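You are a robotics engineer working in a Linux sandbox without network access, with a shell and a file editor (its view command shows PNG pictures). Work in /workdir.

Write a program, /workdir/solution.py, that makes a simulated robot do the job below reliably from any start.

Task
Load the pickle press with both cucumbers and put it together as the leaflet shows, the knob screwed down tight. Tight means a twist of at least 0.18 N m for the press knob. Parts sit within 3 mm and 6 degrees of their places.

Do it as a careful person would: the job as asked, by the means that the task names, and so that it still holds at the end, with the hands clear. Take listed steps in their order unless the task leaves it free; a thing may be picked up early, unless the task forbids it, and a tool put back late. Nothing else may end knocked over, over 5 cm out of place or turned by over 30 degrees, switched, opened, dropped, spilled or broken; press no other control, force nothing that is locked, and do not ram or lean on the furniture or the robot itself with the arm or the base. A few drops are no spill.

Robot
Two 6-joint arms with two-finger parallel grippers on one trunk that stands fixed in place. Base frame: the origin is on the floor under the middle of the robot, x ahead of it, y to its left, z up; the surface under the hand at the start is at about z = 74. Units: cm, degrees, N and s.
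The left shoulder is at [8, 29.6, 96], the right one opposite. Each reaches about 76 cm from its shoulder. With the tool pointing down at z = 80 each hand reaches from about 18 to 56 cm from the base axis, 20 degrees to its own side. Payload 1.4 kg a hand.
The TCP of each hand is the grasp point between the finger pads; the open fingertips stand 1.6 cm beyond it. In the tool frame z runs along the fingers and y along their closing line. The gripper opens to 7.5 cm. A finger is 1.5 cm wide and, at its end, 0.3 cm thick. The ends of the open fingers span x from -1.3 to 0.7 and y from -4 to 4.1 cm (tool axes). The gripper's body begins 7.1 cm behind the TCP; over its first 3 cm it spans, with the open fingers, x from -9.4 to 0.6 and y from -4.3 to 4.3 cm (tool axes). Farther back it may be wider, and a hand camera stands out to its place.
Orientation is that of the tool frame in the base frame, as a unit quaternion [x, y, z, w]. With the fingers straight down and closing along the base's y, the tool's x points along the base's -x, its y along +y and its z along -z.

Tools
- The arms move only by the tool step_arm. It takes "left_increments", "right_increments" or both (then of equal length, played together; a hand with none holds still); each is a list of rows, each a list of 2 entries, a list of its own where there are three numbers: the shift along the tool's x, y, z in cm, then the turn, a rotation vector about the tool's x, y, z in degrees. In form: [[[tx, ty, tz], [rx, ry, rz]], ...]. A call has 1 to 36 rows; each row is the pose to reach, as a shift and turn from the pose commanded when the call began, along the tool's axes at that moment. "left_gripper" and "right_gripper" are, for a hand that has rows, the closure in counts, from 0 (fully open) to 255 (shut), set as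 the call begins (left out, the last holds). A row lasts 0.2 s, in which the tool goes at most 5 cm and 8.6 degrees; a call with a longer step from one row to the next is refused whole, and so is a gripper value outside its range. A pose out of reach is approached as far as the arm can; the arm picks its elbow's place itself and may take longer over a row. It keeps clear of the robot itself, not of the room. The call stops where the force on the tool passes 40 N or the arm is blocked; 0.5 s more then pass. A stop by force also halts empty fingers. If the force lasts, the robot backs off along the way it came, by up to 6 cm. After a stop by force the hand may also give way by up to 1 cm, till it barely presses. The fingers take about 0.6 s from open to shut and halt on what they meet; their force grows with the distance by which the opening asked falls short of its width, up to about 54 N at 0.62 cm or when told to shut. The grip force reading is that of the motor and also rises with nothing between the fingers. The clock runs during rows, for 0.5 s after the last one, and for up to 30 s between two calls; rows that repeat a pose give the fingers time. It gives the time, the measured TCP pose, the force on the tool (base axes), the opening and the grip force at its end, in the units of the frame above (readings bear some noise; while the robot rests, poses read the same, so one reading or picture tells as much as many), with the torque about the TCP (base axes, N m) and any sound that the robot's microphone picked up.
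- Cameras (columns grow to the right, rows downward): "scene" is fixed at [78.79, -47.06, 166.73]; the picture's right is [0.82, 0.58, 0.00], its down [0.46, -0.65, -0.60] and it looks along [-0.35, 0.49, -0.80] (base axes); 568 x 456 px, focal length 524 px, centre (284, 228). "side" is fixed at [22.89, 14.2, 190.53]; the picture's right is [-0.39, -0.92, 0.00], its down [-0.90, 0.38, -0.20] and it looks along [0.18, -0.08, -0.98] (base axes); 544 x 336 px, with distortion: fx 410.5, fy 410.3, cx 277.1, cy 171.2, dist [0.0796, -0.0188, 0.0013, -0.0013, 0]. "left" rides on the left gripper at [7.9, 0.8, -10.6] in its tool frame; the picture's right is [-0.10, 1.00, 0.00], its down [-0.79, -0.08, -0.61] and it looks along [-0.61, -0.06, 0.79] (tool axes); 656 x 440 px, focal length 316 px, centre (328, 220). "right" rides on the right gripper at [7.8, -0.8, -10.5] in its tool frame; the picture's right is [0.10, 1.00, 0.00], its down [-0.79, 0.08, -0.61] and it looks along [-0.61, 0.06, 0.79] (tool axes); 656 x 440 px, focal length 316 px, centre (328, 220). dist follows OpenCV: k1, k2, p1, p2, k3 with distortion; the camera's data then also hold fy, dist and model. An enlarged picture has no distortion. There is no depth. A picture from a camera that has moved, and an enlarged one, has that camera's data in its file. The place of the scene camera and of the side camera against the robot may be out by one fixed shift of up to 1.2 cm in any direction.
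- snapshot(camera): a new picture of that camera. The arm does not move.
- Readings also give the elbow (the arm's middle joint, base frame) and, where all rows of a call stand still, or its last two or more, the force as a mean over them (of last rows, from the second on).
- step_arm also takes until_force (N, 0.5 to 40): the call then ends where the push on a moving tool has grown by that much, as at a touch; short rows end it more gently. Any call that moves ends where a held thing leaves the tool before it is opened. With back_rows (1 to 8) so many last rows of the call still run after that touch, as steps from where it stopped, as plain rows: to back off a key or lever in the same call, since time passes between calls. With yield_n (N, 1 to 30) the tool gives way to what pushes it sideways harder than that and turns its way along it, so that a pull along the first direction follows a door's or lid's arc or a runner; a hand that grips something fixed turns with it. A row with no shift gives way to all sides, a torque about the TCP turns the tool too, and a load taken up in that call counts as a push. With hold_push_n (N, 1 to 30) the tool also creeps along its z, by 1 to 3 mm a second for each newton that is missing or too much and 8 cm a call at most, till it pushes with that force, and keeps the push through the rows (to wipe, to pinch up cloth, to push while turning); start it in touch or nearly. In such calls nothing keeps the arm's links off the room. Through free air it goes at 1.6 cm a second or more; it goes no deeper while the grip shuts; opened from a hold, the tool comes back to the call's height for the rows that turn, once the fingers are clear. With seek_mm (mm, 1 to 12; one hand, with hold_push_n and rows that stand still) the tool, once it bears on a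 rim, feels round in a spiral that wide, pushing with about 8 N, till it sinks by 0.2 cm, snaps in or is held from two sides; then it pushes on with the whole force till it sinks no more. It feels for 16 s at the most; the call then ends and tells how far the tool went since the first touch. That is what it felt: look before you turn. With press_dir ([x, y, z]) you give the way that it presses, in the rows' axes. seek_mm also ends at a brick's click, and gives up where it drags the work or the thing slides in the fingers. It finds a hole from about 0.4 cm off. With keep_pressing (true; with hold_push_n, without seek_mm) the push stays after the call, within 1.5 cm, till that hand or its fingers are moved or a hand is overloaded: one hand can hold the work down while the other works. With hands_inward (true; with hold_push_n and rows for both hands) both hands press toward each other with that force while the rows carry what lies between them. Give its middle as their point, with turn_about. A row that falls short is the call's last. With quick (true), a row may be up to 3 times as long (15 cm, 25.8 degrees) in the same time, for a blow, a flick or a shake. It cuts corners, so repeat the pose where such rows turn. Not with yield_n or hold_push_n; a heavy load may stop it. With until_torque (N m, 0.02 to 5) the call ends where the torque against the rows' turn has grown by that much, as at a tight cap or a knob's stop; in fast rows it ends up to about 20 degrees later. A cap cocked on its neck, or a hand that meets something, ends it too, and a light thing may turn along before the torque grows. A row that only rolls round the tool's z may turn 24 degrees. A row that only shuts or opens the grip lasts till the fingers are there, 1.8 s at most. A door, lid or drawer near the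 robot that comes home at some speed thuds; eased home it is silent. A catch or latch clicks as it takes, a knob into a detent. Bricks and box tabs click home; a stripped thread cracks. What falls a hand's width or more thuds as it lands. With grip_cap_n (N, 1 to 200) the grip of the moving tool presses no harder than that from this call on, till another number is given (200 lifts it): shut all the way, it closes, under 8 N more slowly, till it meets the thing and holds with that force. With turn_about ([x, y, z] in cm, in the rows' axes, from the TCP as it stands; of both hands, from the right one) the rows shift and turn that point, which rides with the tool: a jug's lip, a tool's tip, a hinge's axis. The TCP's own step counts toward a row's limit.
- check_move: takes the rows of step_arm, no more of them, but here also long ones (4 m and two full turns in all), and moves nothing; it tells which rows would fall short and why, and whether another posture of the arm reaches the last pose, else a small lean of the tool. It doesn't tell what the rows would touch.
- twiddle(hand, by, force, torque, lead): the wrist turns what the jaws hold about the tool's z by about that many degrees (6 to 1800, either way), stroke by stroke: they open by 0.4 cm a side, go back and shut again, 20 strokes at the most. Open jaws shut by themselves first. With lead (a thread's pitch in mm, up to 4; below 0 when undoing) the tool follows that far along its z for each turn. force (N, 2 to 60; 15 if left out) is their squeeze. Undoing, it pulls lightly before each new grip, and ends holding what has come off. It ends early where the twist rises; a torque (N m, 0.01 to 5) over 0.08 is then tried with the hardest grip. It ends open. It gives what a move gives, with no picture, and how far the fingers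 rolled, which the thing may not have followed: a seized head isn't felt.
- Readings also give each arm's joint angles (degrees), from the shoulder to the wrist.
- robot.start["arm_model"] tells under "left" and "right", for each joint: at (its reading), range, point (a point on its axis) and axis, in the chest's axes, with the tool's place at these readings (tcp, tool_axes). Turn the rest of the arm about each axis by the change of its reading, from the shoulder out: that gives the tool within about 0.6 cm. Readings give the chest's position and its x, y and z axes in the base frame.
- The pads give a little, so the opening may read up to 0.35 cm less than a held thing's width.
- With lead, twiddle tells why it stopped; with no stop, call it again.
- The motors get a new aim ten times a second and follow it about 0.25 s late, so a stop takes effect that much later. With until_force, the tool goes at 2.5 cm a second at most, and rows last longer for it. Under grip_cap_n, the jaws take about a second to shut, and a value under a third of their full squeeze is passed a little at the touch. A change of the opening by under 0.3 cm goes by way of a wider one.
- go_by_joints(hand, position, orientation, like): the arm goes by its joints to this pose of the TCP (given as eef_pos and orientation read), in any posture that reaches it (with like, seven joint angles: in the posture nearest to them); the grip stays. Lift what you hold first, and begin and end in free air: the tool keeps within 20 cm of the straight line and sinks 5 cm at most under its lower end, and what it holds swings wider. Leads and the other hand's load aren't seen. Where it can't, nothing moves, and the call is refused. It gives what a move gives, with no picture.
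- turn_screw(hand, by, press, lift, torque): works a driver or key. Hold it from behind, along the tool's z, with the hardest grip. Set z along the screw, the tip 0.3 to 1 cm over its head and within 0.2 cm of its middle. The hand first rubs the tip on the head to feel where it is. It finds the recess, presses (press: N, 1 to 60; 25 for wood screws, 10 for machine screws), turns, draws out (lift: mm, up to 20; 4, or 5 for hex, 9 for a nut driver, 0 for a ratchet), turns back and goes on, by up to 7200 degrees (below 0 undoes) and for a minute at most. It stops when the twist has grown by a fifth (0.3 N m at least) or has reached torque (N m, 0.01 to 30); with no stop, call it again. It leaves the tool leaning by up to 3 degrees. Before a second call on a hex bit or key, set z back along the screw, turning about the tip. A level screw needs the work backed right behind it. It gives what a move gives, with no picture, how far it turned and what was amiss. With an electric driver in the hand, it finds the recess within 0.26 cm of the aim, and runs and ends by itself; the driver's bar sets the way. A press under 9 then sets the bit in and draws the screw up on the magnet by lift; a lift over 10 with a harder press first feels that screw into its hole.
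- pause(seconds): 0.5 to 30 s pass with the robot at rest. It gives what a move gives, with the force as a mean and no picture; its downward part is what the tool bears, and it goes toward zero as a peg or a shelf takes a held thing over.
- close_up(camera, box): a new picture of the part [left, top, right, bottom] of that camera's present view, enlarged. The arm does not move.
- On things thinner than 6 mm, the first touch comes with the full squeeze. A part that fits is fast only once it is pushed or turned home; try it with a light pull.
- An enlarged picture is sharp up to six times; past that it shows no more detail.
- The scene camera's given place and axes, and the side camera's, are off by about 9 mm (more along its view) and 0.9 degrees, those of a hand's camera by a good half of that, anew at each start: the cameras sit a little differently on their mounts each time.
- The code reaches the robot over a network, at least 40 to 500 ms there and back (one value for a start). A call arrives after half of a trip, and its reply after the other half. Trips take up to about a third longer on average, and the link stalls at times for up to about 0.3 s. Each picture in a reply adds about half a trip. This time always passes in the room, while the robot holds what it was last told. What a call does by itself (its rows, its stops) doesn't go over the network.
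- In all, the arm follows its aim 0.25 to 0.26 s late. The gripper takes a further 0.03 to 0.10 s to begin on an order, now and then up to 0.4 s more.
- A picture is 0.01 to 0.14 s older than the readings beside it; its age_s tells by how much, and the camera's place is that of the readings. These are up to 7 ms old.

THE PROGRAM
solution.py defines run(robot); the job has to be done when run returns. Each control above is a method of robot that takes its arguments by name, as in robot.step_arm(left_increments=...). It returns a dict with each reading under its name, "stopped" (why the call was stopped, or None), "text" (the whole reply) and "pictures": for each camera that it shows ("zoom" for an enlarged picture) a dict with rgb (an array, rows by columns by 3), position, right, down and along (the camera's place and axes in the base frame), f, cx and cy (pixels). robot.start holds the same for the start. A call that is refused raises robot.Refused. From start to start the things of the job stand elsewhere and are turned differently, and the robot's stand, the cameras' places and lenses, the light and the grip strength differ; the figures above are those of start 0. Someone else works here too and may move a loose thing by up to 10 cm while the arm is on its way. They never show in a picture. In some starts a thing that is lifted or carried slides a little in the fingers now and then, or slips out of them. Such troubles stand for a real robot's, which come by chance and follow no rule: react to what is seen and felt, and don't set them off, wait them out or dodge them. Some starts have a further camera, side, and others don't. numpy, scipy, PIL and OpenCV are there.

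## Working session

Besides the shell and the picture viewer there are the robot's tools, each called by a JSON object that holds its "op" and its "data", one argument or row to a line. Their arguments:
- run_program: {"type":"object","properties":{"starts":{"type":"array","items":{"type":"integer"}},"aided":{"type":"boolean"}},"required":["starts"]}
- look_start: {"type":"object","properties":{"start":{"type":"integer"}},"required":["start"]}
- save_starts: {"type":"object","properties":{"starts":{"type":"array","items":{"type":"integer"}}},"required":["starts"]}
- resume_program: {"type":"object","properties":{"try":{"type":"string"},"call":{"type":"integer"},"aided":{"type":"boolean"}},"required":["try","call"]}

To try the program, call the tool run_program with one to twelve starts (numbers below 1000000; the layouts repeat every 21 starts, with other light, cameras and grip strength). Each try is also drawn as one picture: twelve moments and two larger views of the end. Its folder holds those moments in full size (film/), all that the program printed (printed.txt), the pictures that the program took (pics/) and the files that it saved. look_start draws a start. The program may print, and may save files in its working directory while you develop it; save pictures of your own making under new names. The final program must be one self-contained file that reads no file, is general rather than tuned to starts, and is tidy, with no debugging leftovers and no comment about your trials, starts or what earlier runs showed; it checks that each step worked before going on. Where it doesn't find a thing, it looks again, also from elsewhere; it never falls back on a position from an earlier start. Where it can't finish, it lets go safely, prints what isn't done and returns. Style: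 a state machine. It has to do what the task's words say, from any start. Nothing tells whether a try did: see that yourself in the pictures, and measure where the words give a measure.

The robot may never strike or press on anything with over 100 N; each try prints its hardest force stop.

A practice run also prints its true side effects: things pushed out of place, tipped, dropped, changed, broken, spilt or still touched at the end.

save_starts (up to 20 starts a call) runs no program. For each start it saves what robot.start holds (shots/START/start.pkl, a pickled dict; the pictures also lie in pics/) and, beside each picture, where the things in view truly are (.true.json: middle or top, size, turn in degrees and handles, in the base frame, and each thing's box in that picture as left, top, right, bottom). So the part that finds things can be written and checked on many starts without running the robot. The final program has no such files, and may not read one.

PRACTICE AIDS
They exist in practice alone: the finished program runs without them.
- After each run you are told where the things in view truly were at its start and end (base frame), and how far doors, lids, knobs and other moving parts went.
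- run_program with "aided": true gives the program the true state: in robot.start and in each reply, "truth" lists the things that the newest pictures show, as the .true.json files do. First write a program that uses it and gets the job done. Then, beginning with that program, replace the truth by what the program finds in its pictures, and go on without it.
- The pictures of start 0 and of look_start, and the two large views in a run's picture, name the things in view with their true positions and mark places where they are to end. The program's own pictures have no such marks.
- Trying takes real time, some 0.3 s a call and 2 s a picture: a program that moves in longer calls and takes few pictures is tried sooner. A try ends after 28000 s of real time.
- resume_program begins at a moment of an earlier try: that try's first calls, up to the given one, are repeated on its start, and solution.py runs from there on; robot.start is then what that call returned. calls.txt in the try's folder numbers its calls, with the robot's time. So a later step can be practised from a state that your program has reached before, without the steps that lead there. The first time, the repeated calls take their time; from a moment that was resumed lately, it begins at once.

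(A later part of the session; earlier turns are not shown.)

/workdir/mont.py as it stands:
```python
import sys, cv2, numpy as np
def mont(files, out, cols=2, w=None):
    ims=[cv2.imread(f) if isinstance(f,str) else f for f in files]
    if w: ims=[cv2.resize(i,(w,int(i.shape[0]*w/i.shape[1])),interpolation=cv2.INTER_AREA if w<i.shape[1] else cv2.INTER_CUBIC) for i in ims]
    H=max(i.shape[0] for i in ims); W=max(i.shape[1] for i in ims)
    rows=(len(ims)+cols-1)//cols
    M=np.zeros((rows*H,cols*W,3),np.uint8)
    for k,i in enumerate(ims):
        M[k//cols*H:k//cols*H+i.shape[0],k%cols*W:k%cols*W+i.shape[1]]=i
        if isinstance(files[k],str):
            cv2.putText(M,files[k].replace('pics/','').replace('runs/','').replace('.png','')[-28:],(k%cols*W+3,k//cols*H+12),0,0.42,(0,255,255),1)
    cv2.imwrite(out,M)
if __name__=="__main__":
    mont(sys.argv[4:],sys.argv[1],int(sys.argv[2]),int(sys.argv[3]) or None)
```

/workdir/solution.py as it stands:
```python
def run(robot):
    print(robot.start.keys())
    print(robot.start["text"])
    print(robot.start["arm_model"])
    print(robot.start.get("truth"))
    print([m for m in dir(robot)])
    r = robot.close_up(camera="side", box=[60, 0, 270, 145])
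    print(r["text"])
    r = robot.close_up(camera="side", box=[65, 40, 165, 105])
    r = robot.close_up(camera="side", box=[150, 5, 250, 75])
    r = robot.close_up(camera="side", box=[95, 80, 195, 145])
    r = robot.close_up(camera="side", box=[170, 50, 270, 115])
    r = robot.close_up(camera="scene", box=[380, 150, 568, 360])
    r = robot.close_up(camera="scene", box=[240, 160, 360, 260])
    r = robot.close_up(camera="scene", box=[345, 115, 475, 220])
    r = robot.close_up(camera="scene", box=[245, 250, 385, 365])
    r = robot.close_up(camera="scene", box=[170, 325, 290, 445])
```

View /workdir/tmp/a.png

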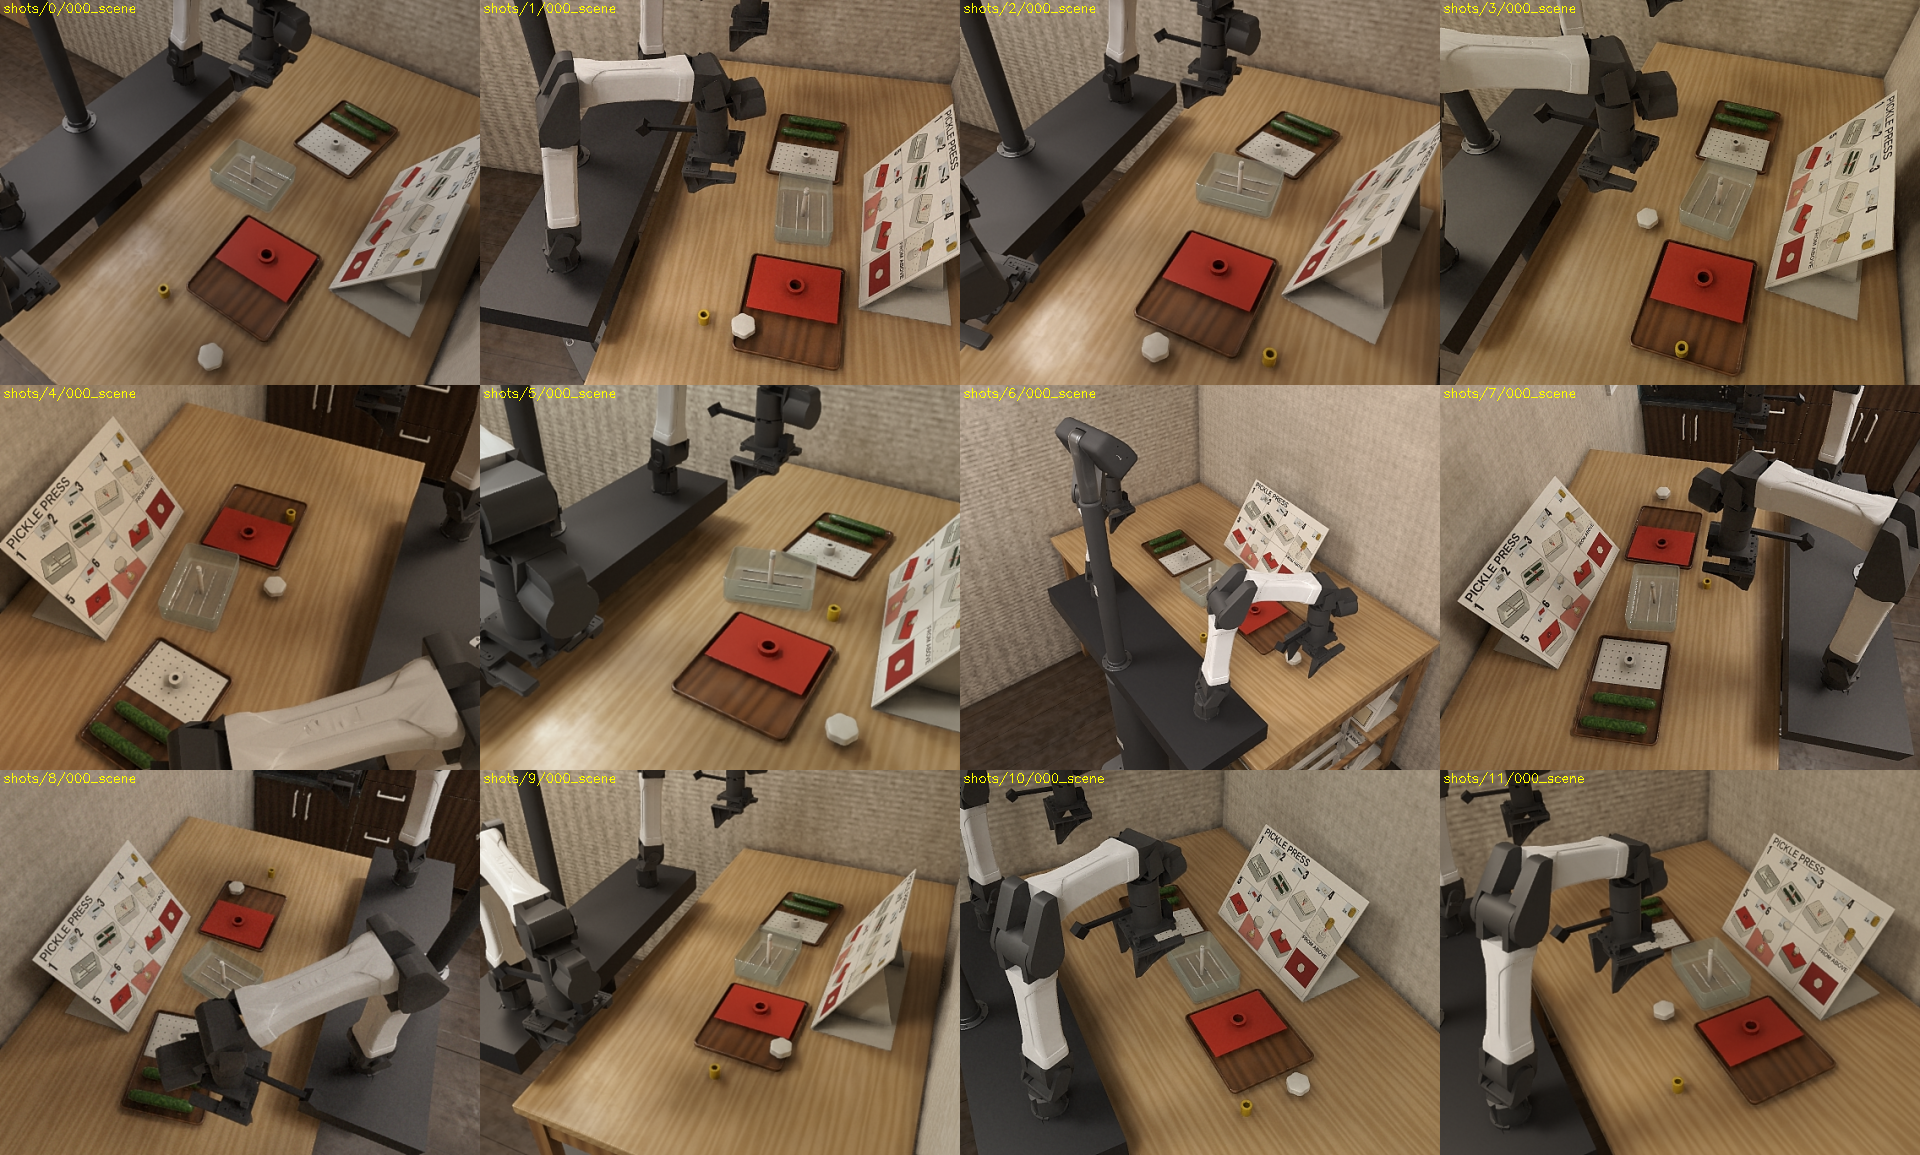

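View /workdir/tmp/b.png

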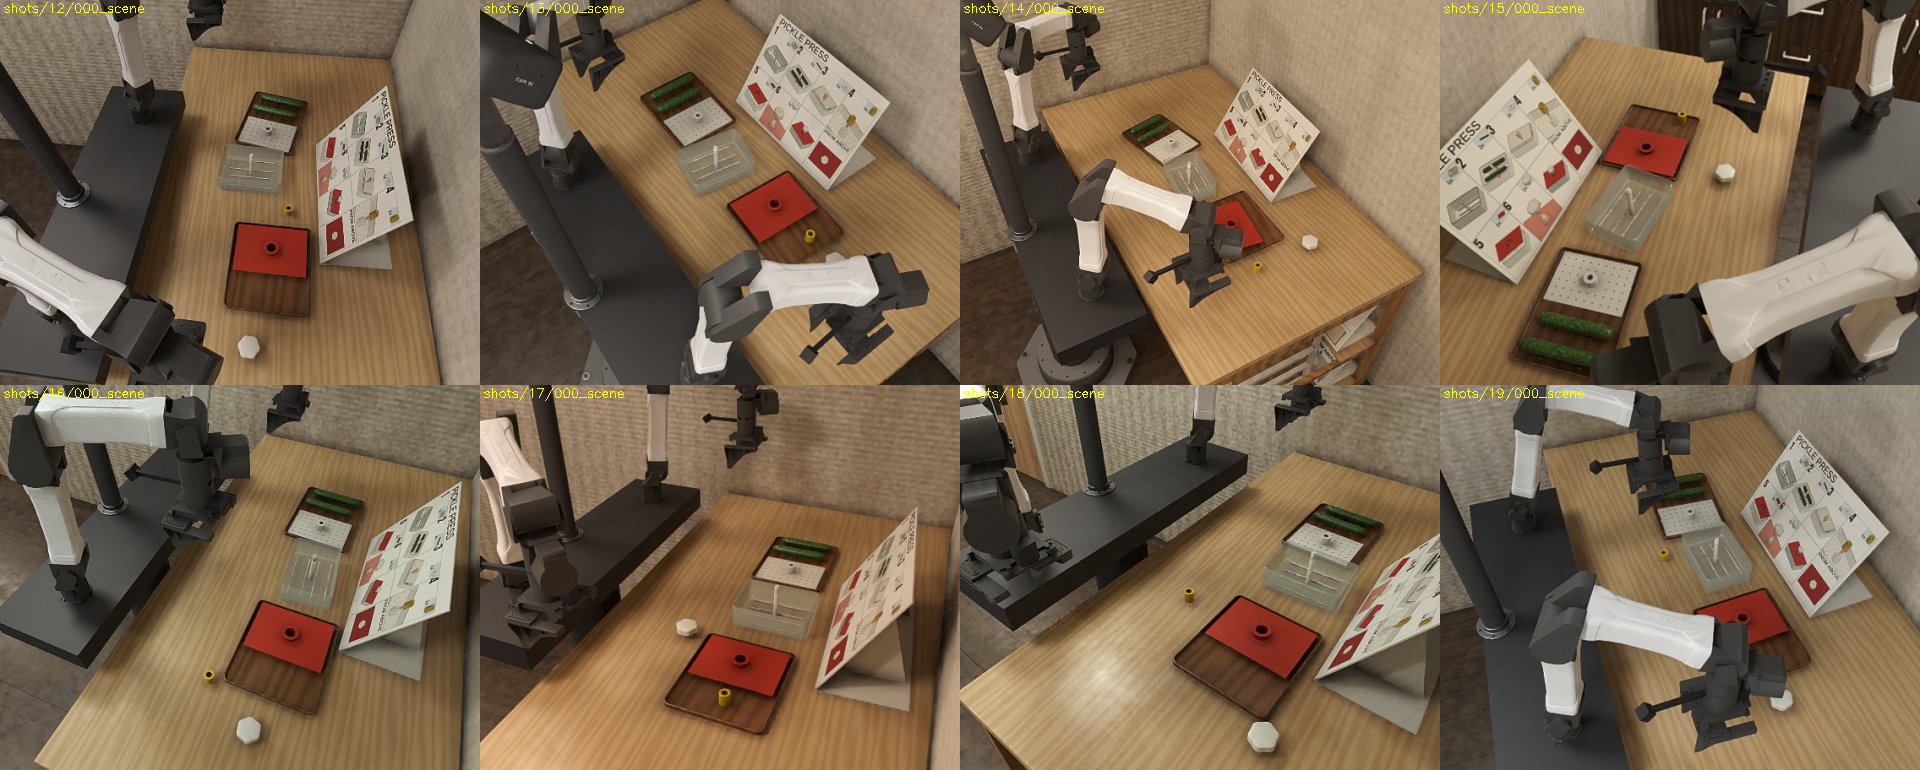

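```bash
cd /workdir; mkdir -p dev; cat > dev/kin0.py <<'E'
import numpy as np, pickle, time, cv2
from scipy.spatial.transform import Rotation as Rot
JO=[0,1,3,4,5,6]
def rotv(v):
    return cv2.Rodrigues(np.asarray(v,float))[0]
def logr(R):
    return Rot.from_matrix(R).as_rotvec()
def pose(R,p):
    T=np.eye(4);T[:3,:3]=R;T[:3,3]=p;return T
def Rz(d): return rotv([0,0,np.radians(d)])
def Ry(d): return rotv([0,np.radians(d),0])
def Rx(d): return rotv([np.radians(d),0,0])
DOWN=np.diag([-1.,1,-1])
class Kin:
    def __init__(s,start,side):
        m=start['arm_model'][side]
        C=np.array(start['chest axes']).T; c=np.array(start['chest position'])
        s.q0=np.array(m['at'])[JO]; s.lim=np.array(m['range'])[JO]
        s.pt=np.array(m['point'])[JO]@C.T+c
        ax=np.array(m['axis'])[JO]@C.T; s.ax=ax/np.linalg.norm(ax,axis=1)[:,None]
        s.T0=pose(Rot.from_matrix(C@np.array(m['tool_axes']).T).as_matrix(),C@np.array(m['tcp'])+c)
    def fk(s,q,full=False):
        R=np.eye(3);t=np.zeros(3);A=[];P=[]
        for i in range(6):
            A.append(R@s.ax[i]);P.append(R@s.pt[i]+t)
            r=rotv(s.ax[i]*np.radians(q[i]-s.q0[i]))
            t=t+R@(s.pt[i]-r@s.pt[i]);R=R@r
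        T=pose(R,t)@s.T0
        return (T,np.array(A),np.array(P)) if full else T
    def ik(s,T,q=None):
        q=np.array(s.q0 if q is None else q,float)
        for _ in range(60):
            F,A,P=s.fk(q,True)
            e=np.r_[T[:3,3]-F[:3,3],20*logr(T[:3,:3]@F[:3,:3].T)]
            if np.linalg.norm(e)<1e-3:break
            J=np.vstack([np.cross(A,F[:3,3]-P).T,20*A.T])
            d=np.degrees(np.linalg.solve(J.T@J+0.5*np.eye(6),J.T@e))
            q=np.clip(q+d*min(1,20/np.abs(d).max()),s.lim[:,0],s.lim[:,1])
        return q,np.linalg.norm(e)
def rpose(r,side):
    return pose(Rot.from_quat(r[side+'_orientation']).as_matrix(),r[side+'_eef_pos'])
def rq(r,side): return np.array(r[side+'_joint angles'])[JO]
def aim(side,p,tilt=0,yaw=None):
    b=np.array([6,30 if side=='left' else -30])
    az=np.degrees(np.arctan2(p[1]-b[1],p[0]-b[0]))
    return pose(Rz(az if yaw is None else yaw)@Ry(-tilt)@DOWN,p)
class Rig:
    def __init__(s,robot):
        s.robot=robot;s.r=robot.start;s.log=[]
        s.kin={h:Kin(robot.start,h) for h in('left','right')}
        s.cmd={h:rpose(s.r,h) for h in s.kin}
    def call(s,name,**k):
        t=time.time()
        r=getattr(s.robot,name)(**k)
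        e={a:b for a,b in r.items() if a not in('pictures',)}
        e['cams']={c:{a:b for a,b in p.items() if a!='rgb'} for c,p in r.get('pictures',{}).items()}
        e['name']=name;e['args']=k;e['wall']=time.time()-t;e['cmd']={h:T.copy() for h,T in s.cmd.items()};e['n']=len(s.log)+1
        s.log.append(e)
        if 'left_eef_pos' in r: s.r=r
        return r
    def move(s,h,T,v=3.,w=6.,hold=0,**k):
        D=np.linalg.inv(s.cmd[h])@T
        t=D[:3,3];rv=np.degrees(logr(D[:3,:3]))
        n=int(min(36-hold,max(1,np.ceil(np.linalg.norm(t)/v),np.ceil(np.linalg.norm(rv)/w))))
        rows=[[list(t*i/n),list(rv*i/n)] for i in range(1,n+1)]
        rows+=[rows[-1]]*hold
        s.cmd[h]=T.copy()
        return s.call('step_arm',**{h+'_increments':rows},**k)
    def grip(s,h,c,n=4,**k):
        return s.call('step_arm',**{h+'_increments':[[[0,0,0],[0,0,0]]]*n,h+'_gripper':c},**k)
    def show(s,h,tag=''):
        T=rpose(s.r,h);C=s.cmd[h]
        print(len(s.log),tag,'t',s.r['clock'],'p',T[:3,3].round(2),'err',(T[:3,3]-C[:3,3]).round(2),np.degrees(logr(T[:3,:3]@C[:3,:3].T)).round(1),'dq',(rq(s.r,h)-s.kin[h].ik(C,rq(s.r,h))[0]).round(1),'F',s.r[h+'_wrist_force'],s.r[h+'_torque'],'w',s.r[h+'_gripper_width'],s.r['stopped'])
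    def save(s):
        pickle.dump(s.log,open('log.pkl','wb'))
np.set_printoptions(suppress=True,linewidth=200)
E
cat > dev/e1.py <<'E'
def run(robot):
    g=Rig(robot);h='left'
    r=g.move(h,aim(h,[48,40,90],10));g.show(h);print(r['text'],r.keys(),r['pictures'].keys())
    r=g.call('snapshot',camera=h);print(r['text'],r.keys())
    P=[([48,40,86],0,0),([51,41,82],15,0),([51,41,82],15,40),([51,41,82],5,90),([51,41,82],15,-30),([51,41,82],5,-70),([48,41,86],30,10),([44,41,86],20,10),([46,41,96],0,10),([40,41,96],-5,10),([44,35,86],10,40),([44,47,86],10,-40),([51,41,82],15,0)]
    for p,t,y in P:
        g.move(h,aim(h,p,t,y));g.show(h)
        g.call('snapshot',camera=h)
    T=g.cmd[h].copy()
    for ax in range(3):
        for d in [.2,.2,.2,.2,-.2,-.2,-.2,-.2,-.2,-.2,-.2,-.2,.2,.2,.2,.2]:
            T[ax,3]+=d;g.move(h,T);g.show(h,f'ax{ax} {d}')
            if len(g.log)%3==0: g.call('snapshot',camera=h)
    g.call('pause',seconds=2);g.show(h)
    g.move(h,aim(h,[48,40,94],10))
    for p,t,y in [([38.6,17.5,94],0,0),([38.6,17.5,88],0,0),([38.6,17.5,88],0,-80),([38.6,17.5,88],25,-20)]:
        g.move(h,aim(h,p,t,y));g.show(h)
        g.call('snapshot',camera=h)
    g.save()
E
cat dev/kin0.py dev/e1.py > solution.py
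```

```text
(no output)
```

{"op": "run_program", "data": {
  "starts": [0],
  "aided": true
}}

```text
start 0: the program ran to its end; ended at 86 s after 110 calls; force stops 0; side effects: none; picture: runs/003_start0/film.png
truly, at the start (base frame, cm): pickle tub middle [38.6, 17.5, 79.0], turned -178.0 degrees; cucumber middle [53.3, 56.6, 75.7], turned -7.0 degrees; cucumber middle [51.4, 51.1, 75.7], turned -7.0 degrees; press plate middle [50.8, 41.1, 75.8], turned -7.0 degrees; press sleeve middle [40.8, -20.5, 75.4], turned -26.0 degrees; press lid middle [54.5, -0.1, 75.5], turned 0.0 degrees; press knob middle [58.2, -26.1, 75.6], turned 114.0 degrees; cucumber tray middle [51.5, 47.0, 74.6], turned -97.0 degrees
truly, at the end (base frame, cm): pickle tub middle [38.6, 17.5, 79.0], turned -178.0 degrees; cucumber middle [53.3, 56.6, 75.7], turned -7.0 degrees; cucumber middle [51.4, 51.1, 75.7], turned -7.0 degrees; press plate middle [50.8, 41.1, 75.8], turned -7.0 degrees; press sleeve middle [40.8, -20.5, 75.4], turned -26.0 degrees; press lid middle [54.5, -0.1, 75.5], turned 0.0 degrees; press knob middle [58.2, -26.1, 75.6], turned 114.0 degrees; oak tray middle [54.5, -4.7, 74.6], turned -90.0 degrees; cucumber tray middle [51.5, 47.0, 74.6], turned -97.0 degrees; pickle press leaflet middle [79.5, 22.6, 87.3], turned -89.0 degrees
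 [-0.01, 0.01, -0.02] w 7.5 None
86 ax2 -0.2 t 64.0 p [50.77 40.75 81.7 ] err [-0.23 -0.25 -0.5 ] [-0.5  0.1  0.1] dq [ 0.1 -0.1  1.3 -1.  -0.4  0.2] F [0.7, -0.2, -1.5] [-0.08, 0.04, 0.03] w 7.5 None
87 ax2 -0.2 t 64.8 p [50.77 40.76 81.68] err [-0.23 -0.24 -0.32] [-0.5  0.1  0.1] dq [ 0.1 -0.2  1.1 -0.7 -0.4  0.2] F [-0.5, 0.3, -0.3] [-0.03, 0.05, 0.01] w 7.5 None
89 ax2 -0.2 t 65.7 p [50.79 40.74 81.67] err [-0.21 -0.26 -0.13] [-0.5  0.1  0.1] dq [ 0.1 -0.4  0.9 -0.4 -0.4  0.2] F [-0.7, -1.2, 0.0] [-0.01, 0.05, 0.03] w 7.5 None
90 ax2 -0.2 t 66.5 p [50.93 40.8  81.68] err [-0.07 -0.2   0.08] [-0.4 -0.3  0.1] dq [ 0.1 -0.5  0.7 -0.3 -0.4  0.2] F [0.9, 1.0, 0.7] [-0.03, 0.04, 0.01] w 7.5 None
92 ax2 -0.2 t 67.4 p [51.02 40.86 81.67] err [ 0.02 -0.14  0.27] [-0.2 -0.6  0.1] dq [ 0.1 -0.7  0.5 -0.3 -0.4  0.2] F [0.2, -0.2, 0.7] [-0.02, 0.06, 0.04] w 7.5 None
93 ax2 -0.2 t 68.1 p [51.17 40.89 81.68] err [ 0.17 -0.11  0.48] [-0.2 -0.9  0.1] dq [ 0.1 -0.8  0.3 -0.3 -0.4  0.2] F [0.4, 0.2, 1.4] [0.01, 0.07, 0.01] w 7.5 None
95 ax2 0.2 t 69.0 p [51.17 40.88 81.67] err [ 0.17 -0.12  0.27] [-0.2 -0.9  0.1] dq [ 0.1 -0.6  0.6 -0.7 -0.4  0.2] F [-0.6, -0.5, 1.3] [-0.01, 0.03, 0.01] w 7.5 None
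96 ax2 0.2 t 69.8 p [51.17 40.87 81.69] err [ 0.17 -0.13  0.09] [-0.2 -0.9  0.1] dq [ 0.1 -0.5  0.8 -1.  -0.4  0.2] F [-1.2, -0.3, -0.2] [-0.02, -0.01, 0.0] w 7.5 None
98 ax2 0.2 t 70.7 p [51.17 40.86 81.7 ] err [ 0.17 -0.14 -0.1 ] [-0.2 -0.9  0.1] dq [ 0.1 -0.4  0.9 -1.4 -0.4  0.2] F [0.6, 0.4, -0.7] [0.0, -0.01, -0.01] w 7.5 None
99 ax2 0.2 t 71.5 p [51.17 40.85 81.71] err [ 0.17 -0.15 -0.29] [-0.2 -0.9  0.1] dq [ 0.1 -0.2  1.1 -1.7 -0.4  0.2] F [-0.3, 0.3, 0.3] [-0.01, -0.05, 0.0] w 7.5 None
101  t 74.1 p [51.17 40.86 81.71] err [ 0.17 -0.14 -0.29] [-0.2 -0.7  0.1] dq [ 0.1 -0.2  1.1 -1.7 -0.4  0.2] F [-0.6, 0.7, -0.6] [-0.01, 0.02, 0.01] w 7.5 None
103  t 78.1 p [38.78 17.5  93.06] err [ 0.18  0.   -0.94] [ 0.  -0.6 -0.8] dq [ 0.2  0.2  1.8 -2.5  0.2 -0.7] F [1.4, -0.8, 0.2] [0.05, -0.05, -0.09] w 7.5 None
105  t 79.2 p [38.15 17.64 88.56] err [-0.45  0.14  0.56] [ 0.2 -0.2 -0.3] dq [ 0.2 -1.4  0.7  0.5  0.2 -0.2] F [0.1, 0.6, 1.3] [0.03, 0.04, -0.07] w 7.5 None
107  t 82.7 p [38.36 17.69 87.1 ] err [-0.24  0.19 -0.9 ] [0.6 0.7 2.1] dq [-0.1  1.1  0.6 -0.8  0.2  1.9] F [4.5, -1.4, 0.4] [0.03, 0.05, 0.05] w 7.5 None
109  t 85.5 p [38.15 17.33 87.14] err [-0.45 -0.17 -0.86] [ 0.8  1.5 -2.2] dq [ 0.6  1.3  0.1  0.2 -0.4 -1.6] F [3.8, -2.6, -0.2] [0.01, 0.05, -0.05] w 7.5 None
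```

```bash
cd /workdir; ls runs/*/ | tail; cut -c1-220 runs/003_start0/printed.txt
```

```text
solution.py

runs/003_start0/:
calls.txt
film
film.png
log.pkl
pics
printed.txt
solution.py
1  t 2.4 p [47.43 39.92 90.4 ] err [-0.57 -0.08  0.4 ] [0.2 0.9 0.6] dq [ 0.  -0.7  0.2  1.3  0.5  0.5] F [-4.9, -1.1, -0.5] [0.04, 0.1, 0.07] w 7.5 None
clock: 2.4
left_eef_pos: [47.43, 39.92, 90.4]
left_orientation: [-0.121, 0.989, 0.013, 0.079]
left_wrist_force: [-4.9, -1.1, -0.5]
left_torque: [0.04, 0.1, 0.07]
left_gripper_width: 7.5
left_grip_force: 0.1
left_joint angles: [-13.4, 37.2, 0.0, 71.6, 62.0, 90.5, 0.5]
left_elbow: [23.5, 34.1, 117.01]
right_eef_pos: [28.39, -42.42, 96.58]
right_orientation: [0.006, 1.0, -0.001, -0.01]
right_wrist_force: [0.6, 0.3, 1.1]
right_torque: [-0.03, -0.01, -0.01]
right_gripper_width: 7.5
right_grip_force: 0.1
right_joint angles: [-24.7, 6.1, 0.0, 101.6, 73.3, 90.5, -24.0]
right_elbow: [10.39, -32.01, 122.3]
left joints allow a turn about the tool's z of: [120.0, -120.0]
chest position: [-0.0, -0.01, 96.01]
chest axes: [[1.0, 0.0, 0.0], [0.0, 1.0, 0.0], [0.0, 0.0, 1.0]] dict_keys(['stopped', 'text', 'clock', 'left_eef_pos', 'left_orientation', 'left_wrist_force', 'left_torque', 'left_gripper_width', 'left_grip_force', 'left
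taken dict_keys(['stopped', 'text', 'taken', 'truth', 'pictures'])
3  t 3.8 p [47.96 40.24 86.37] err [-0.04  0.24  0.37] [ 0.6 -1.   1.5] dq [-0.3 -1.3  1.3 -1.1  0.3  1.2] F [-6.7, -0.5, -1.8] [0.06, 0.03, 0.07] w 7.5 None
5  t 5.1 p [49.81 40.53 80.91] err [-1.19 -0.47 -1.09] [-0.4  3.9  0.4] dq [ 0.5  1.7 -0.5  2.7  0.7  0.7] F [5.4, 0.9, -1.0] [0.0, 0.05, 0.06] w 7.5 None
7  t 7.2 p [50.85 40.62 80.86] err [-0.15 -0.38 -1.14] [-0.4  0.8 -2.1] dq [ 0.4  1.2  0.6 -0.9 -0.7 -1.6] F [3.0, 0.3, -2.0] [-0.05, -0.07, -0.05] w 7.5 None
9  t 9.7 p [51.04 40.96 82.52] err [ 0.04 -0.04  0.52] [ 1.  -0.9 -1.8] dq [ 0.4 -1.4  1.1 -1.1  0.5 -1.6] F [-4.8, -1.0, 0.4] [0.01, -0.05, -0.05] w 7.5 None
11  t 14.6 p [50.69 41.35 80.88] err [-0.31  0.35 -1.12] [0.  1.6 1.8] dq [-0.3  1.8 -0.6  0.1  0.7  1.4] F [7.1, 2.0, -0.3] [0.02, 0.02, 0.01] w 7.5 None
13  t 16.7 p [50.94 41.07 82.64] err [-0.06  0.07  0.64] [-0.7 -1.2  2.2] dq [-0.4 -1.4  1.  -0.8 -0.8  1.8] F [-5.8, -0.3, 0.7] [-0.03, -0.04, 0.06] w 7.5 None
15  t 20.2 p [47.62 40.54 85.16] err [-0.38 -0.46 -0.84] [-0.3  1.9 -2.3] dq [ 0.4  1.1 -0.3  1.1 -0.8 -1.8] F [3.2, 0.1, -1.0] [0.0, 0.06, -0.05] w 7.5 None
17  t 21.3 p [43.86 40.58 84.71] err [-0.14 -0.42 -1.29] [-0.9  0.4 -0. ] dq [ 0.2  1.2  1.4 -1.9 -0.5  0.5] F [-0.2, -0.1, -3.4] [0.0, -0.05, 0.04] w 7.5 None
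19  t 22.8 p [46.95 41.49 96.22] err [0.95 0.49 0.22] [ 0.8 -5.   0.2] dq [-0.5 -3.8  5.4 -4.4 -0.5 -0.2] F [-5.4, -0.6, -1.8] [-0.02, -0.07, -0.01] w 7.5 None
21  t 23.9 p [39.79 40.58 95.36] err [-0.21 -0.42 -0.64] [-0.9  0.9  0.7] dq [ 0.2  0.4  1.2 -0.3 -0.6  0.7] F [4.9, 1.9, 1.7] [-0.04, -0.01, 0.05] w 7.5 None
23  t 25.8 p [43.05 34.96 84.87] err [-0.95 -0.04 -1.13] [-0.9  2.5 -1.7] dq [-0.2  1.3  0.7  0.3 -0.8 -2. ] F [3.7, 0.8, -0.5] [-0.03, 0.06, -0.04] w 7.5 None
25  t 29.3 p [43.96 46.88 86.06] err [-0.04 -0.12  0.06] [ 0.8 -1.1  1.8] dq [ 0.3 -1.3  2.1 -2.3  0.5  2. ] F [-4.5, -2.5, -0.9] [0.03, -0.01, 0.04] w 7.5 None
27  t 31.5 p [50.36 41.08 82.2 ] err [-0.64  0.08  0.2 ] [-0.4 -0.1 -1.2] dq [-0.4 -1.5  2.3 -0.7 -0.8 -1.5] F [-5.7, -0.8, 0.4] [-0.05, 0.07, -0.06] w 7.5 None
29 ax0 0.2 t 32.4 p [50.78 41.16 82.27] err [-0.42  0.16  0.27] [-0.3 -0.6 -0.3] dq [-0.4 -1.6  2.  -1.  -0.6 -0.5] F [-5.6, -0.4, -0.2] [-0.01, 0.03, -0.06] w 7.5 None
30 ax0 0.2 t 33.1 p [51.02 41.2  82.26] err [-0.38  0.2   0.26] [-0.2 -0.8 -0.3] dq [-0.5 -1.6  2.2 -1.3 -0.6 -0.6] F [-5.5, -1.7, 0.5] [-0.02, -0.04, -0.04] w 7.5 None
32 ax0 0.2 t 34.0 p [51.37 41.28 82.37] err [-0.23  0.28  0.37] [-0.1 -1.3 -0.4] dq [-0.5 -1.7  2.2 -1.7 -0.6 -0.7] F [-6.2, -0.3, -0.5] [-0.04, -0.05, -0.07] w 7.5 None
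33 ax0 0.2 t 34.8 p [51.78 41.28 82.42] err [-0.02  0.28  0.42] [ 0.  -1.6 -0.3] dq [-0.4 -1.7  2.2 -2.1 -0.6 -0.6] F [-6.6, -1.0, -0.8] [0.0, -0.06, -0.04] w 7.5 None
35 ax0 -0.2 t 35.7 p [51.76 41.24 82.42] err [0.16 0.24 0.42] [ 0.  -1.6 -0.3] dq [-0.4 -1.2  1.3 -1.6 -0.6 -0.6] F [-3.8, -1.3, 0.6] [0.01, -0.04, -0.06] w 7.5 None
36 ax0 -0.2 t 36.5 p [51.76 41.25 82.43] err [0.36 0.25 0.43] [ 0.  -1.6 -0.3] dq [-0.3 -0.8  0.5 -1.2 -0.6 -0.5] F [1.3, 0.8, 0.5] [-0.03, 0.01, -0.04] w 7.5 None
38 ax0 -0.2 t 37.3 p [51.53 41.19 82.25] err [0.33 0.19 0.25] [-0.1 -1.2 -0.4] dq [-0.3 -0.4  0.1 -0.8 -0.6 -0.4] F [2.1, 1.3, 0.1] [-0.01, 0.01, -0.06] w 7.5 None
39 ax0 -0.2 t 38.1 p [51.07 41.07 81.88] err [ 0.07  0.07 -0.12] [-0.3 -0.4 -0.3] dq [-0.2  0.1  0.2 -0.5 -0.6 -0.4] F [3.0, 1.3, 0.2] [-0.02, 0.06, -0.04] w 7.5 None
41 ax0 -0.2 t 39.0 p [50.57 41.   81.4 ] err [-0.23  0.   -0.6 ] [-0.5  0.4 -0.3] dq [-0.1  0.5  0.5 -0.4 -0.6 -0.3] F [3.4, 0.2, -0.1] [-0.05, 0.04, -0.01] w 7.5 None
42 ax0 -0.2 t 39.8 p [50.32 40.93 81.11] err [-0.28 -0.07 -0.89] [-0.5  0.7 -0.3] dq [-0.1  0.9  0.4 -0.5 -0.5 -0.3] F [4.7, 1.6, 0.5] [-0.03, 0.05, -0.01] w 7.5 None
44 ax0 -0.2 t 40.6 p [50.14 40.89 80.91] err [-0.26 -0.11 -1.09] [-0.7  1.  -0.3] dq [-0.   1.3  0.2 -0.4 -0.5 -0.2] F [6.1, 1.3, 0.1] [0.0, 0.04, -0.02] w 7.5 None
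45 ax0 -0.2 t 41.4 p [49.85 40.86 80.72] err [-0.35 -0.14 -1.28] [-0.8  1.3 -0.2] dq [-0.1  1.6  0.2 -0.3 -0.5 -0.2] F [6.3, 0.9, -0.7] [-0.02, 0.03, -0.03] w 7.5 None
47 ax0 0.2 t 42.3 p [49.87 40.84 80.76] err [-0.53 -0.16 -1.24] [-0.7  1.2 -0.3] dq [-0.   1.1  1.  -0.8 -0.5 -0.2] F [3.0, 0.1, -2.1] [-0.03, 0.01, -0.03] w 7.5 None
48 ax0 0.2 t 43.1 p [49.87 40.85 80.76] err [-0.73 -0.15 -1.24] [-0.7  1.2 -0.3] dq [-0.2  0.7  1.8 -1.1 -0.5 -0.3] F [-0.5, -0.7, -1.7] [0.0, 0.01, -0.06] w 7.5 None
50 ax0 0.2 t 44.0 p [50.34 40.92 81.1 ] err [-0.46 -0.08 -0.9 ] [-0.6  0.4 -0.2] dq [-0.1  0.2  1.8 -1.4 -0.6 -0.3] F [-2.4, -0.7, -1.4] [-0.03, 0.01, -0.03] w 7.5 None
51 ax0 0.2 t 44.8 p [50.68 41.   81.36] err [-0.32  0.   -0.64] [-0.4 -0.2 -0.3] dq [-0.2 -0.2  2.  -1.8 -0.6 -0.4] F [-2.2, -1.3, -0.3] [0.01, -0.04, -0.05] w 7.5 None
53 ax1 0.2 t 45.7 p [50.85 41.13 81.49] err [-0.15 -0.07 -0.51] [-0.3 -0.5 -0.2] dq [-0.1 -0.3  1.8 -1.9 -0.5 -0.2] F [-3.9, -1.4, -0.7] [0.0, -0.06, 0.01] w 7.5 None
54 ax1 0.2 t 46.4 p [50.82 41.25 81.49] err [-0.18 -0.15 -0.51] [-0.3 -0.5 -0. ] dq [ 0.1 -0.4  2.  -2.  -0.5 -0. ] F [-3.2, -1.2, -1.0] [-0.03, -0.05, 0.02] w 7.5 None
56 ax1 0.2 t 47.3 p [50.82 41.29 81.5 ] err [-0.18 -0.31 -0.5 ] [-0.3 -0.5 -0. ] dq [ 0.2 -0.6  2.2 -2.1 -0.4  0.2] F [-3.5, -1.2, -1.0] [0.0, -0.07, 0.02] w 7.5 None
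57 ax1 0.2 t 48.1 p [50.94 41.33 81.7 ] err [-0.06 -0.47 -0.3 ] [-0.3 -0.7 -0. ] dq [ 0.5 -0.7  2.  -1.9 -0.3  0.4] F [-4.2, -1.1, -1.0] [-0.02, -0.06, 0.02] w 7.5 None
59 ax1 -0.2 t 49.0 p [50.94 41.35 81.71] err [-0.06 -0.25 -0.29] [-0.2 -0.6 -0. ] dq [ 0.1 -0.6  1.7 -1.8 -0.4  0.2] F [-1.8, -1.0, 0.0] [0.0, -0.06, 0.01] w 7.5 None
60 ax1 -0.2 t 49.8 p [50.96 41.28 81.68] err [-0.04 -0.12 -0.32] [-0.3 -0.6 -0. ] dq [ 0.1 -0.4  1.5 -1.7 -0.5 -0. ] F [-2.5, -0.7, 0.2] [-0.02, -0.04, 0.04] w 7.5 None
62 ax1 -0.2 t 50.7 p [50.99 41.16 81.7 ] err [-0.01 -0.04 -0.3 ] [-0.3 -0.7 -0.3] dq [-0.1 -0.3  1.3 -1.6 -0.5 -0.2] F [1.0, -0.4, -0.1] [-0.02, -0.05, -0.05] w 7.5 None
63 ax1 -0.2 t 51.5 p [51.   41.12 81.7 ] err [ 0.    0.12 -0.3 ] [-0.3 -0.6 -0.3] dq [-0.2 -0.2  1.1 -1.5 -0.6 -0.4] F [0.0, 0.9, -0.7] [-0.01, -0.03, -0.01] w 7.5 None
65 ax1 -0.2 t 52.3 p [51.04 40.98 81.7 ] err [ 0.04  0.18 -0.3 ] [-0.3 -0.6 -0.3] dq [-0.3 -0.1  0.9 -1.4 -0.5 -0.5] F [0.9, 1.0, 0.4] [-0.02, -0.02, -0.06] w 7.5 None
66 ax1 -0.2 t 53.1 p [51.08 40.88 81.71] err [ 0.08  0.28 -0.29] [-0.3 -0.6 -0.3] dq [-0.4  0.   0.7 -1.3 -0.6 -0.6] F [1.9, 0.6, 1.3] [0.0, 0.03, -0.04] w 7.5 None
68 ax1 -0.2 t 54.0 p [51.11 40.63 81.69] err [ 0.11  0.23 -0.31] [-0.3 -0.6 -0.3] dq [-0.4  0.1  0.6 -1.2 -0.6 -0.6] F [1.9, 0.8, -0.3] [-0.03, 0.0, -0.05] w 7.5 None
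69 ax1 -0.2 t 54.8 p [51.1  40.58 81.69] err [ 0.1   0.38 -0.31] [-0.3 -0.6 -0.2] dq [-0.6  0.2  0.4 -1.1 -0.6 -0.6] F [3.0, 1.2, -0.4] [-0.02, 0.01, -0.04] w 7.5 None
71 ax1 0.2 t 55.7 p [51.1  40.54 81.69] err [ 0.1   0.14 -0.31] [-0.3 -0.6 -0.2] dq [-0.2  0.1  0.6 -1.2 -0.6 -0.4] F [1.7, 1.4, -0.9] [-0.02, 0.02, -0.09] w 7.5 None
72 ax1 0.2 t 56.5 p [51.09 40.59 81.69] err [ 0.09 -0.01 -0.31] [-0.3 -0.6 -0.2] dq [-0.1  0.   0.8 -1.3 -0.5 -0.2] F [0.9, 0.0, 0.6] [-0.05, 0.03, -0.01] w 7.5 None
74 ax1 0.2 t 57.3 p [51.07 40.69 81.7 ] err [ 0.07 -0.11 -0.3 ] [-0.3 -0.6 -0. ] dq [ 0.1 -0.1  1.  -1.4 -0.4  0.1] F [0.8, 0.6, -0.9] [0.0, -0.04, 0.0] w 7.5 None
75 ax1 0.2 t 58.1 p [51.08 40.82 81.7 ] err [ 0.08 -0.18 -0.3 ] [-0.2 -0.6  0.1] dq [ 0.1 -0.2  1.2 -1.5 -0.4  0.2] F [-0.1, -0.3, -1.5] [-0.01, 0.0, 0.06] w 7.5 None
77 ax2 0.2 t 59.0 p [51.08 40.83 81.7 ] err [ 0.08 -0.17 -0.5 ] [-0.2 -0.6  0.1] dq [ 0.1 -0.1  1.4 -1.8 -0.4  0.2] F [-1.2, -0.8, -0.3] [0.01, -0.02, 0.0] w 7.5 None
78 ax2 0.2 t 59.8 p [51.03 40.83 81.72] err [ 0.03 -0.17 -0.68] [-0.2 -0.5  0.1] dq [ 0.1  0.1  1.6 -2.1 -0.4  0.2] F [-1.6, -0.8, -1.2] [0.0, -0.04, 0.06] w 7.5 None
80 ax2 0.2 t 60.7 p [50.85 40.77 81.71] err [-0.15 -0.23 -0.89] [-0.4 -0.2  0.1] dq [ 0.1  0.3  1.7 -2.  -0.4  0.2] F [-1.1, -1.0, -0.5] [-0.02, -0.05, 0.02] w 7.5 None
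81 ax2 0.2 t 61.5 p [50.77 40.74 81.72] err [-0.23 -0.26 -1.08] [-0.5  0.1  0.1] dq [ 0.1  0.4  1.9 -2.1 -0.4  0.2] F [0.4, -0.1, -1.5] [0.01, -0.03, 0.03] w 7.5 None
83 ax2 -0.2 t 62.4 p [50.76 40.74 81.71] err [-0.24 -0.26 -0.89] [-0.5  0.1  0.1] dq [ 0.1  0.3  1.7 -1.7 -0.4  0.2] F [-0.8, -0.4, -1.6] [-0.02, -0.01, 0.0] w 7.5 None
84 ax2 -0.2 t 63.1 p [50.76 40.75 81.7 ] err [-0.24 -0.25 -0.7 ] [-0.5  0.1  0.1] dq [ 0.1  0.1  1.5 -1.4 -0.4  0.2] F [-0.9, -0.2, 0.5] [-0.01, 0.01, -0.02] w 7.5 None
86 ax2 -0.2 t 64.0 p [50.77 40.75 81.7 ] err [-0.23 -0.25 -0.5 ] [-0.5  0.1  0.1] dq [ 0.1 -0.1  1.3 -1.  -0.4  0.2] F [0.7, -0.2, -1.5] [-0.08, 0.04, 0.03] w 7.5 None
87 ax2 -0.2 t 64.8 p [50.77 40.76 81.68] err [-0.23 -0.24 -0.32] [-0.5  0.1  0.1] dq [ 0.1 -0.2  1.1 -0.7 -0.4  0.2] F [-0.5, 0.3, -0.3] [-0.03, 0.05, 0.01] w 7.5 None
89 ax2 -0.2 t 65.7 p [50.79 40.74 81.67] err [-0.21 -0.26 -0.13] [-0.5  0.1  0.1] dq [ 0.1 -0.4  0.9 -0.4 -0.4  0.2] F [-0.7, -1.2, 0.0] [-0.01, 0.05, 0.03] w 7.5 None
90 ax2 -0.2 t 66.5 p [50.93 40.8  81.68] err [-0.07 -0.2   0.08] [-0.4 -0.3  0.1] dq [ 0.1 -0.5  0.7 -0.3 -0.4  0.2] F [0.9, 1.0, 0.7] [-0.03, 0.04, 0.01] w 7.5 None
92 ax2 -0.2 t 67.4 p [51.02 40.86 81.67] err [ 0.02 -0.14  0.27] [-0.2 -0.6  0.1] dq [ 0.1 -0.7  0.5 -0.3 -0.4  0.2] F [0.2, -0.2, 0.7] [-0.02, 0.06, 0.04] w 7.5 None
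93 ax2 -0.2 t 68.1 p [51.17 40.89 81.68] err [ 0.17 -0.11  0.48] [-0.2 -0.9  0.1] dq [ 0.1 -0.8  0.3 -0.3 -0.4  0.2] F [0.4, 0.2, 1.4] [0.01, 0.07, 0.01] w 7.5 None
95 ax2 0.2 t 69.0 p [51.17 40.88 81.67] err [ 0.17 -0.12  0.27] [-0.2 -0.9  0.1] dq [ 0.1 -0.6  0.6 -0.7 -0.4  0.2] F [-0.6, -0.5, 1.3] [-0.01, 0.03, 0.01] w 7.5 None
96 ax2 0.2 t 69.8 p [51.17 40.87 81.69] err [ 0.17 -0.13  0.09] [-0.2 -0.9  0.1] dq [ 0.1 -0.5  0.8 -1.  -0.4  0.2] F [-1.2, -0.3, -0.2] [-0.02, -0.01, 0.0] w 7.5 None
98 ax2 0.2 t 70.7 p [51.17 40.86 81.7 ] err [ 0.17 -0.14 -0.1 ] [-0.2 -0.9  0.1] dq [ 0.1 -0.4  0.9 -1.4 -0.4  0.2] F [0.6, 0.4, -0.7] [0.0, -0.01, -0.01] w 7.5 None
99 ax2 0.2 t 71.5 p [51.17 40.85 81.71] err [ 0.17 -0.15 -0.29] [-0.2 -0.9  0.1] dq [ 0.1 -0.2  1.1 -1.7 -0.4  0.2] F [-0.3, 0.3, 0.3] [-0.01, -0.05, 0.0] w 7.5 None
101  t 74.1 p [51.17 40.86 81.71] err [ 0.17 -0.14 -0.29] [-0.2 -0.7  0.1] dq [ 0.1 -0.2  1.1 -1.7 -0.4  0.2] F [-0.6, 0.7, -0.6] [-0.01, 0.02, 0.01] w 7.5 None
103  t 78.1 p [38.78 17.5  93.06] err [ 0.18  0.   -0.94] [ 0.  -0.6 -0.8] dq [ 0.2  0.2  1.8 -2.5  0.2 -0.7] F [1.4, -0.8, 0.2] [0.05, -0.05, -0.09] w 7.5 None
105  t 79.2 p [38.15 17.64 88.56] err [-0.45  0.14  0.56] [ 0.2 -0.2 -0.3] dq [ 0.2 -1.4  0.7  0.5  0.2 -0.2] F [0.1, 0.6, 1.3] [0.03, 0.04, -0.07] w 7.5 None
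107  t 82.7 p [38.36 17.69 87.1 ] err [-0.24  0.19 -0.9 ] [0.6 0.7 2.1] dq [-0.1  1.1  0.6 -0.8  0.2  1.9] F [4.5, -1.4, 0.4] [0.03, 0.05, 0.05] w 7.5 None
109  t 85.5 p [38.15 17.33 87.14] err [-0.45 -0.17 -0.86] [ 0.8  1.5 -2.2] dq [ 0.6  1.3  0.1  0.2 -0.4 -1.6] F [3.8, -2.6, -0.2] [0.01, 0.05, -0.05] w 7.5 None
```

```bash
cd /workdir; ls runs/003_start0/pics/*.png | tr '\n' ' ' | sed 's/runs.003_start0.pics.//g'; cd runs/003_start0/pics; L=($(ls *_left.png)); python3 /workdir/mont.py /workdir/tmp/a.png 3 0 ${L[1]} ${L[3]} ${L[5]} ${L[7]} ${L[8]} ${L[-4]} ${L[-3]} ${L[-2]} ${L[-1]}
```

```text
000_left.png 000_right.png 000_scene.png 000_side.png 002_left.png 004_left.png 007_left.png 009_left.png 011_left.png 014_left.png 016_left.png 019_left.png 021_left.png 023_left.png 025_left.png 028_left.png 030_left.png 033_left.png 036_left.png 039_left.png 042_left.png 046_left.png 049_left.png 052_left.png 056_left.png 059_left.png 062_left.png 066_left.png 069_left.png 072_left.png 076_left.png 079_left.png 082_left.png 085_left.png 089_left.png 092_left.png 095_left.png 099_left.png 102_left.png 105_left.png 109_left.png 112_left.png 117_left.png 119_left.png 122_left.png 124_left.png 
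```

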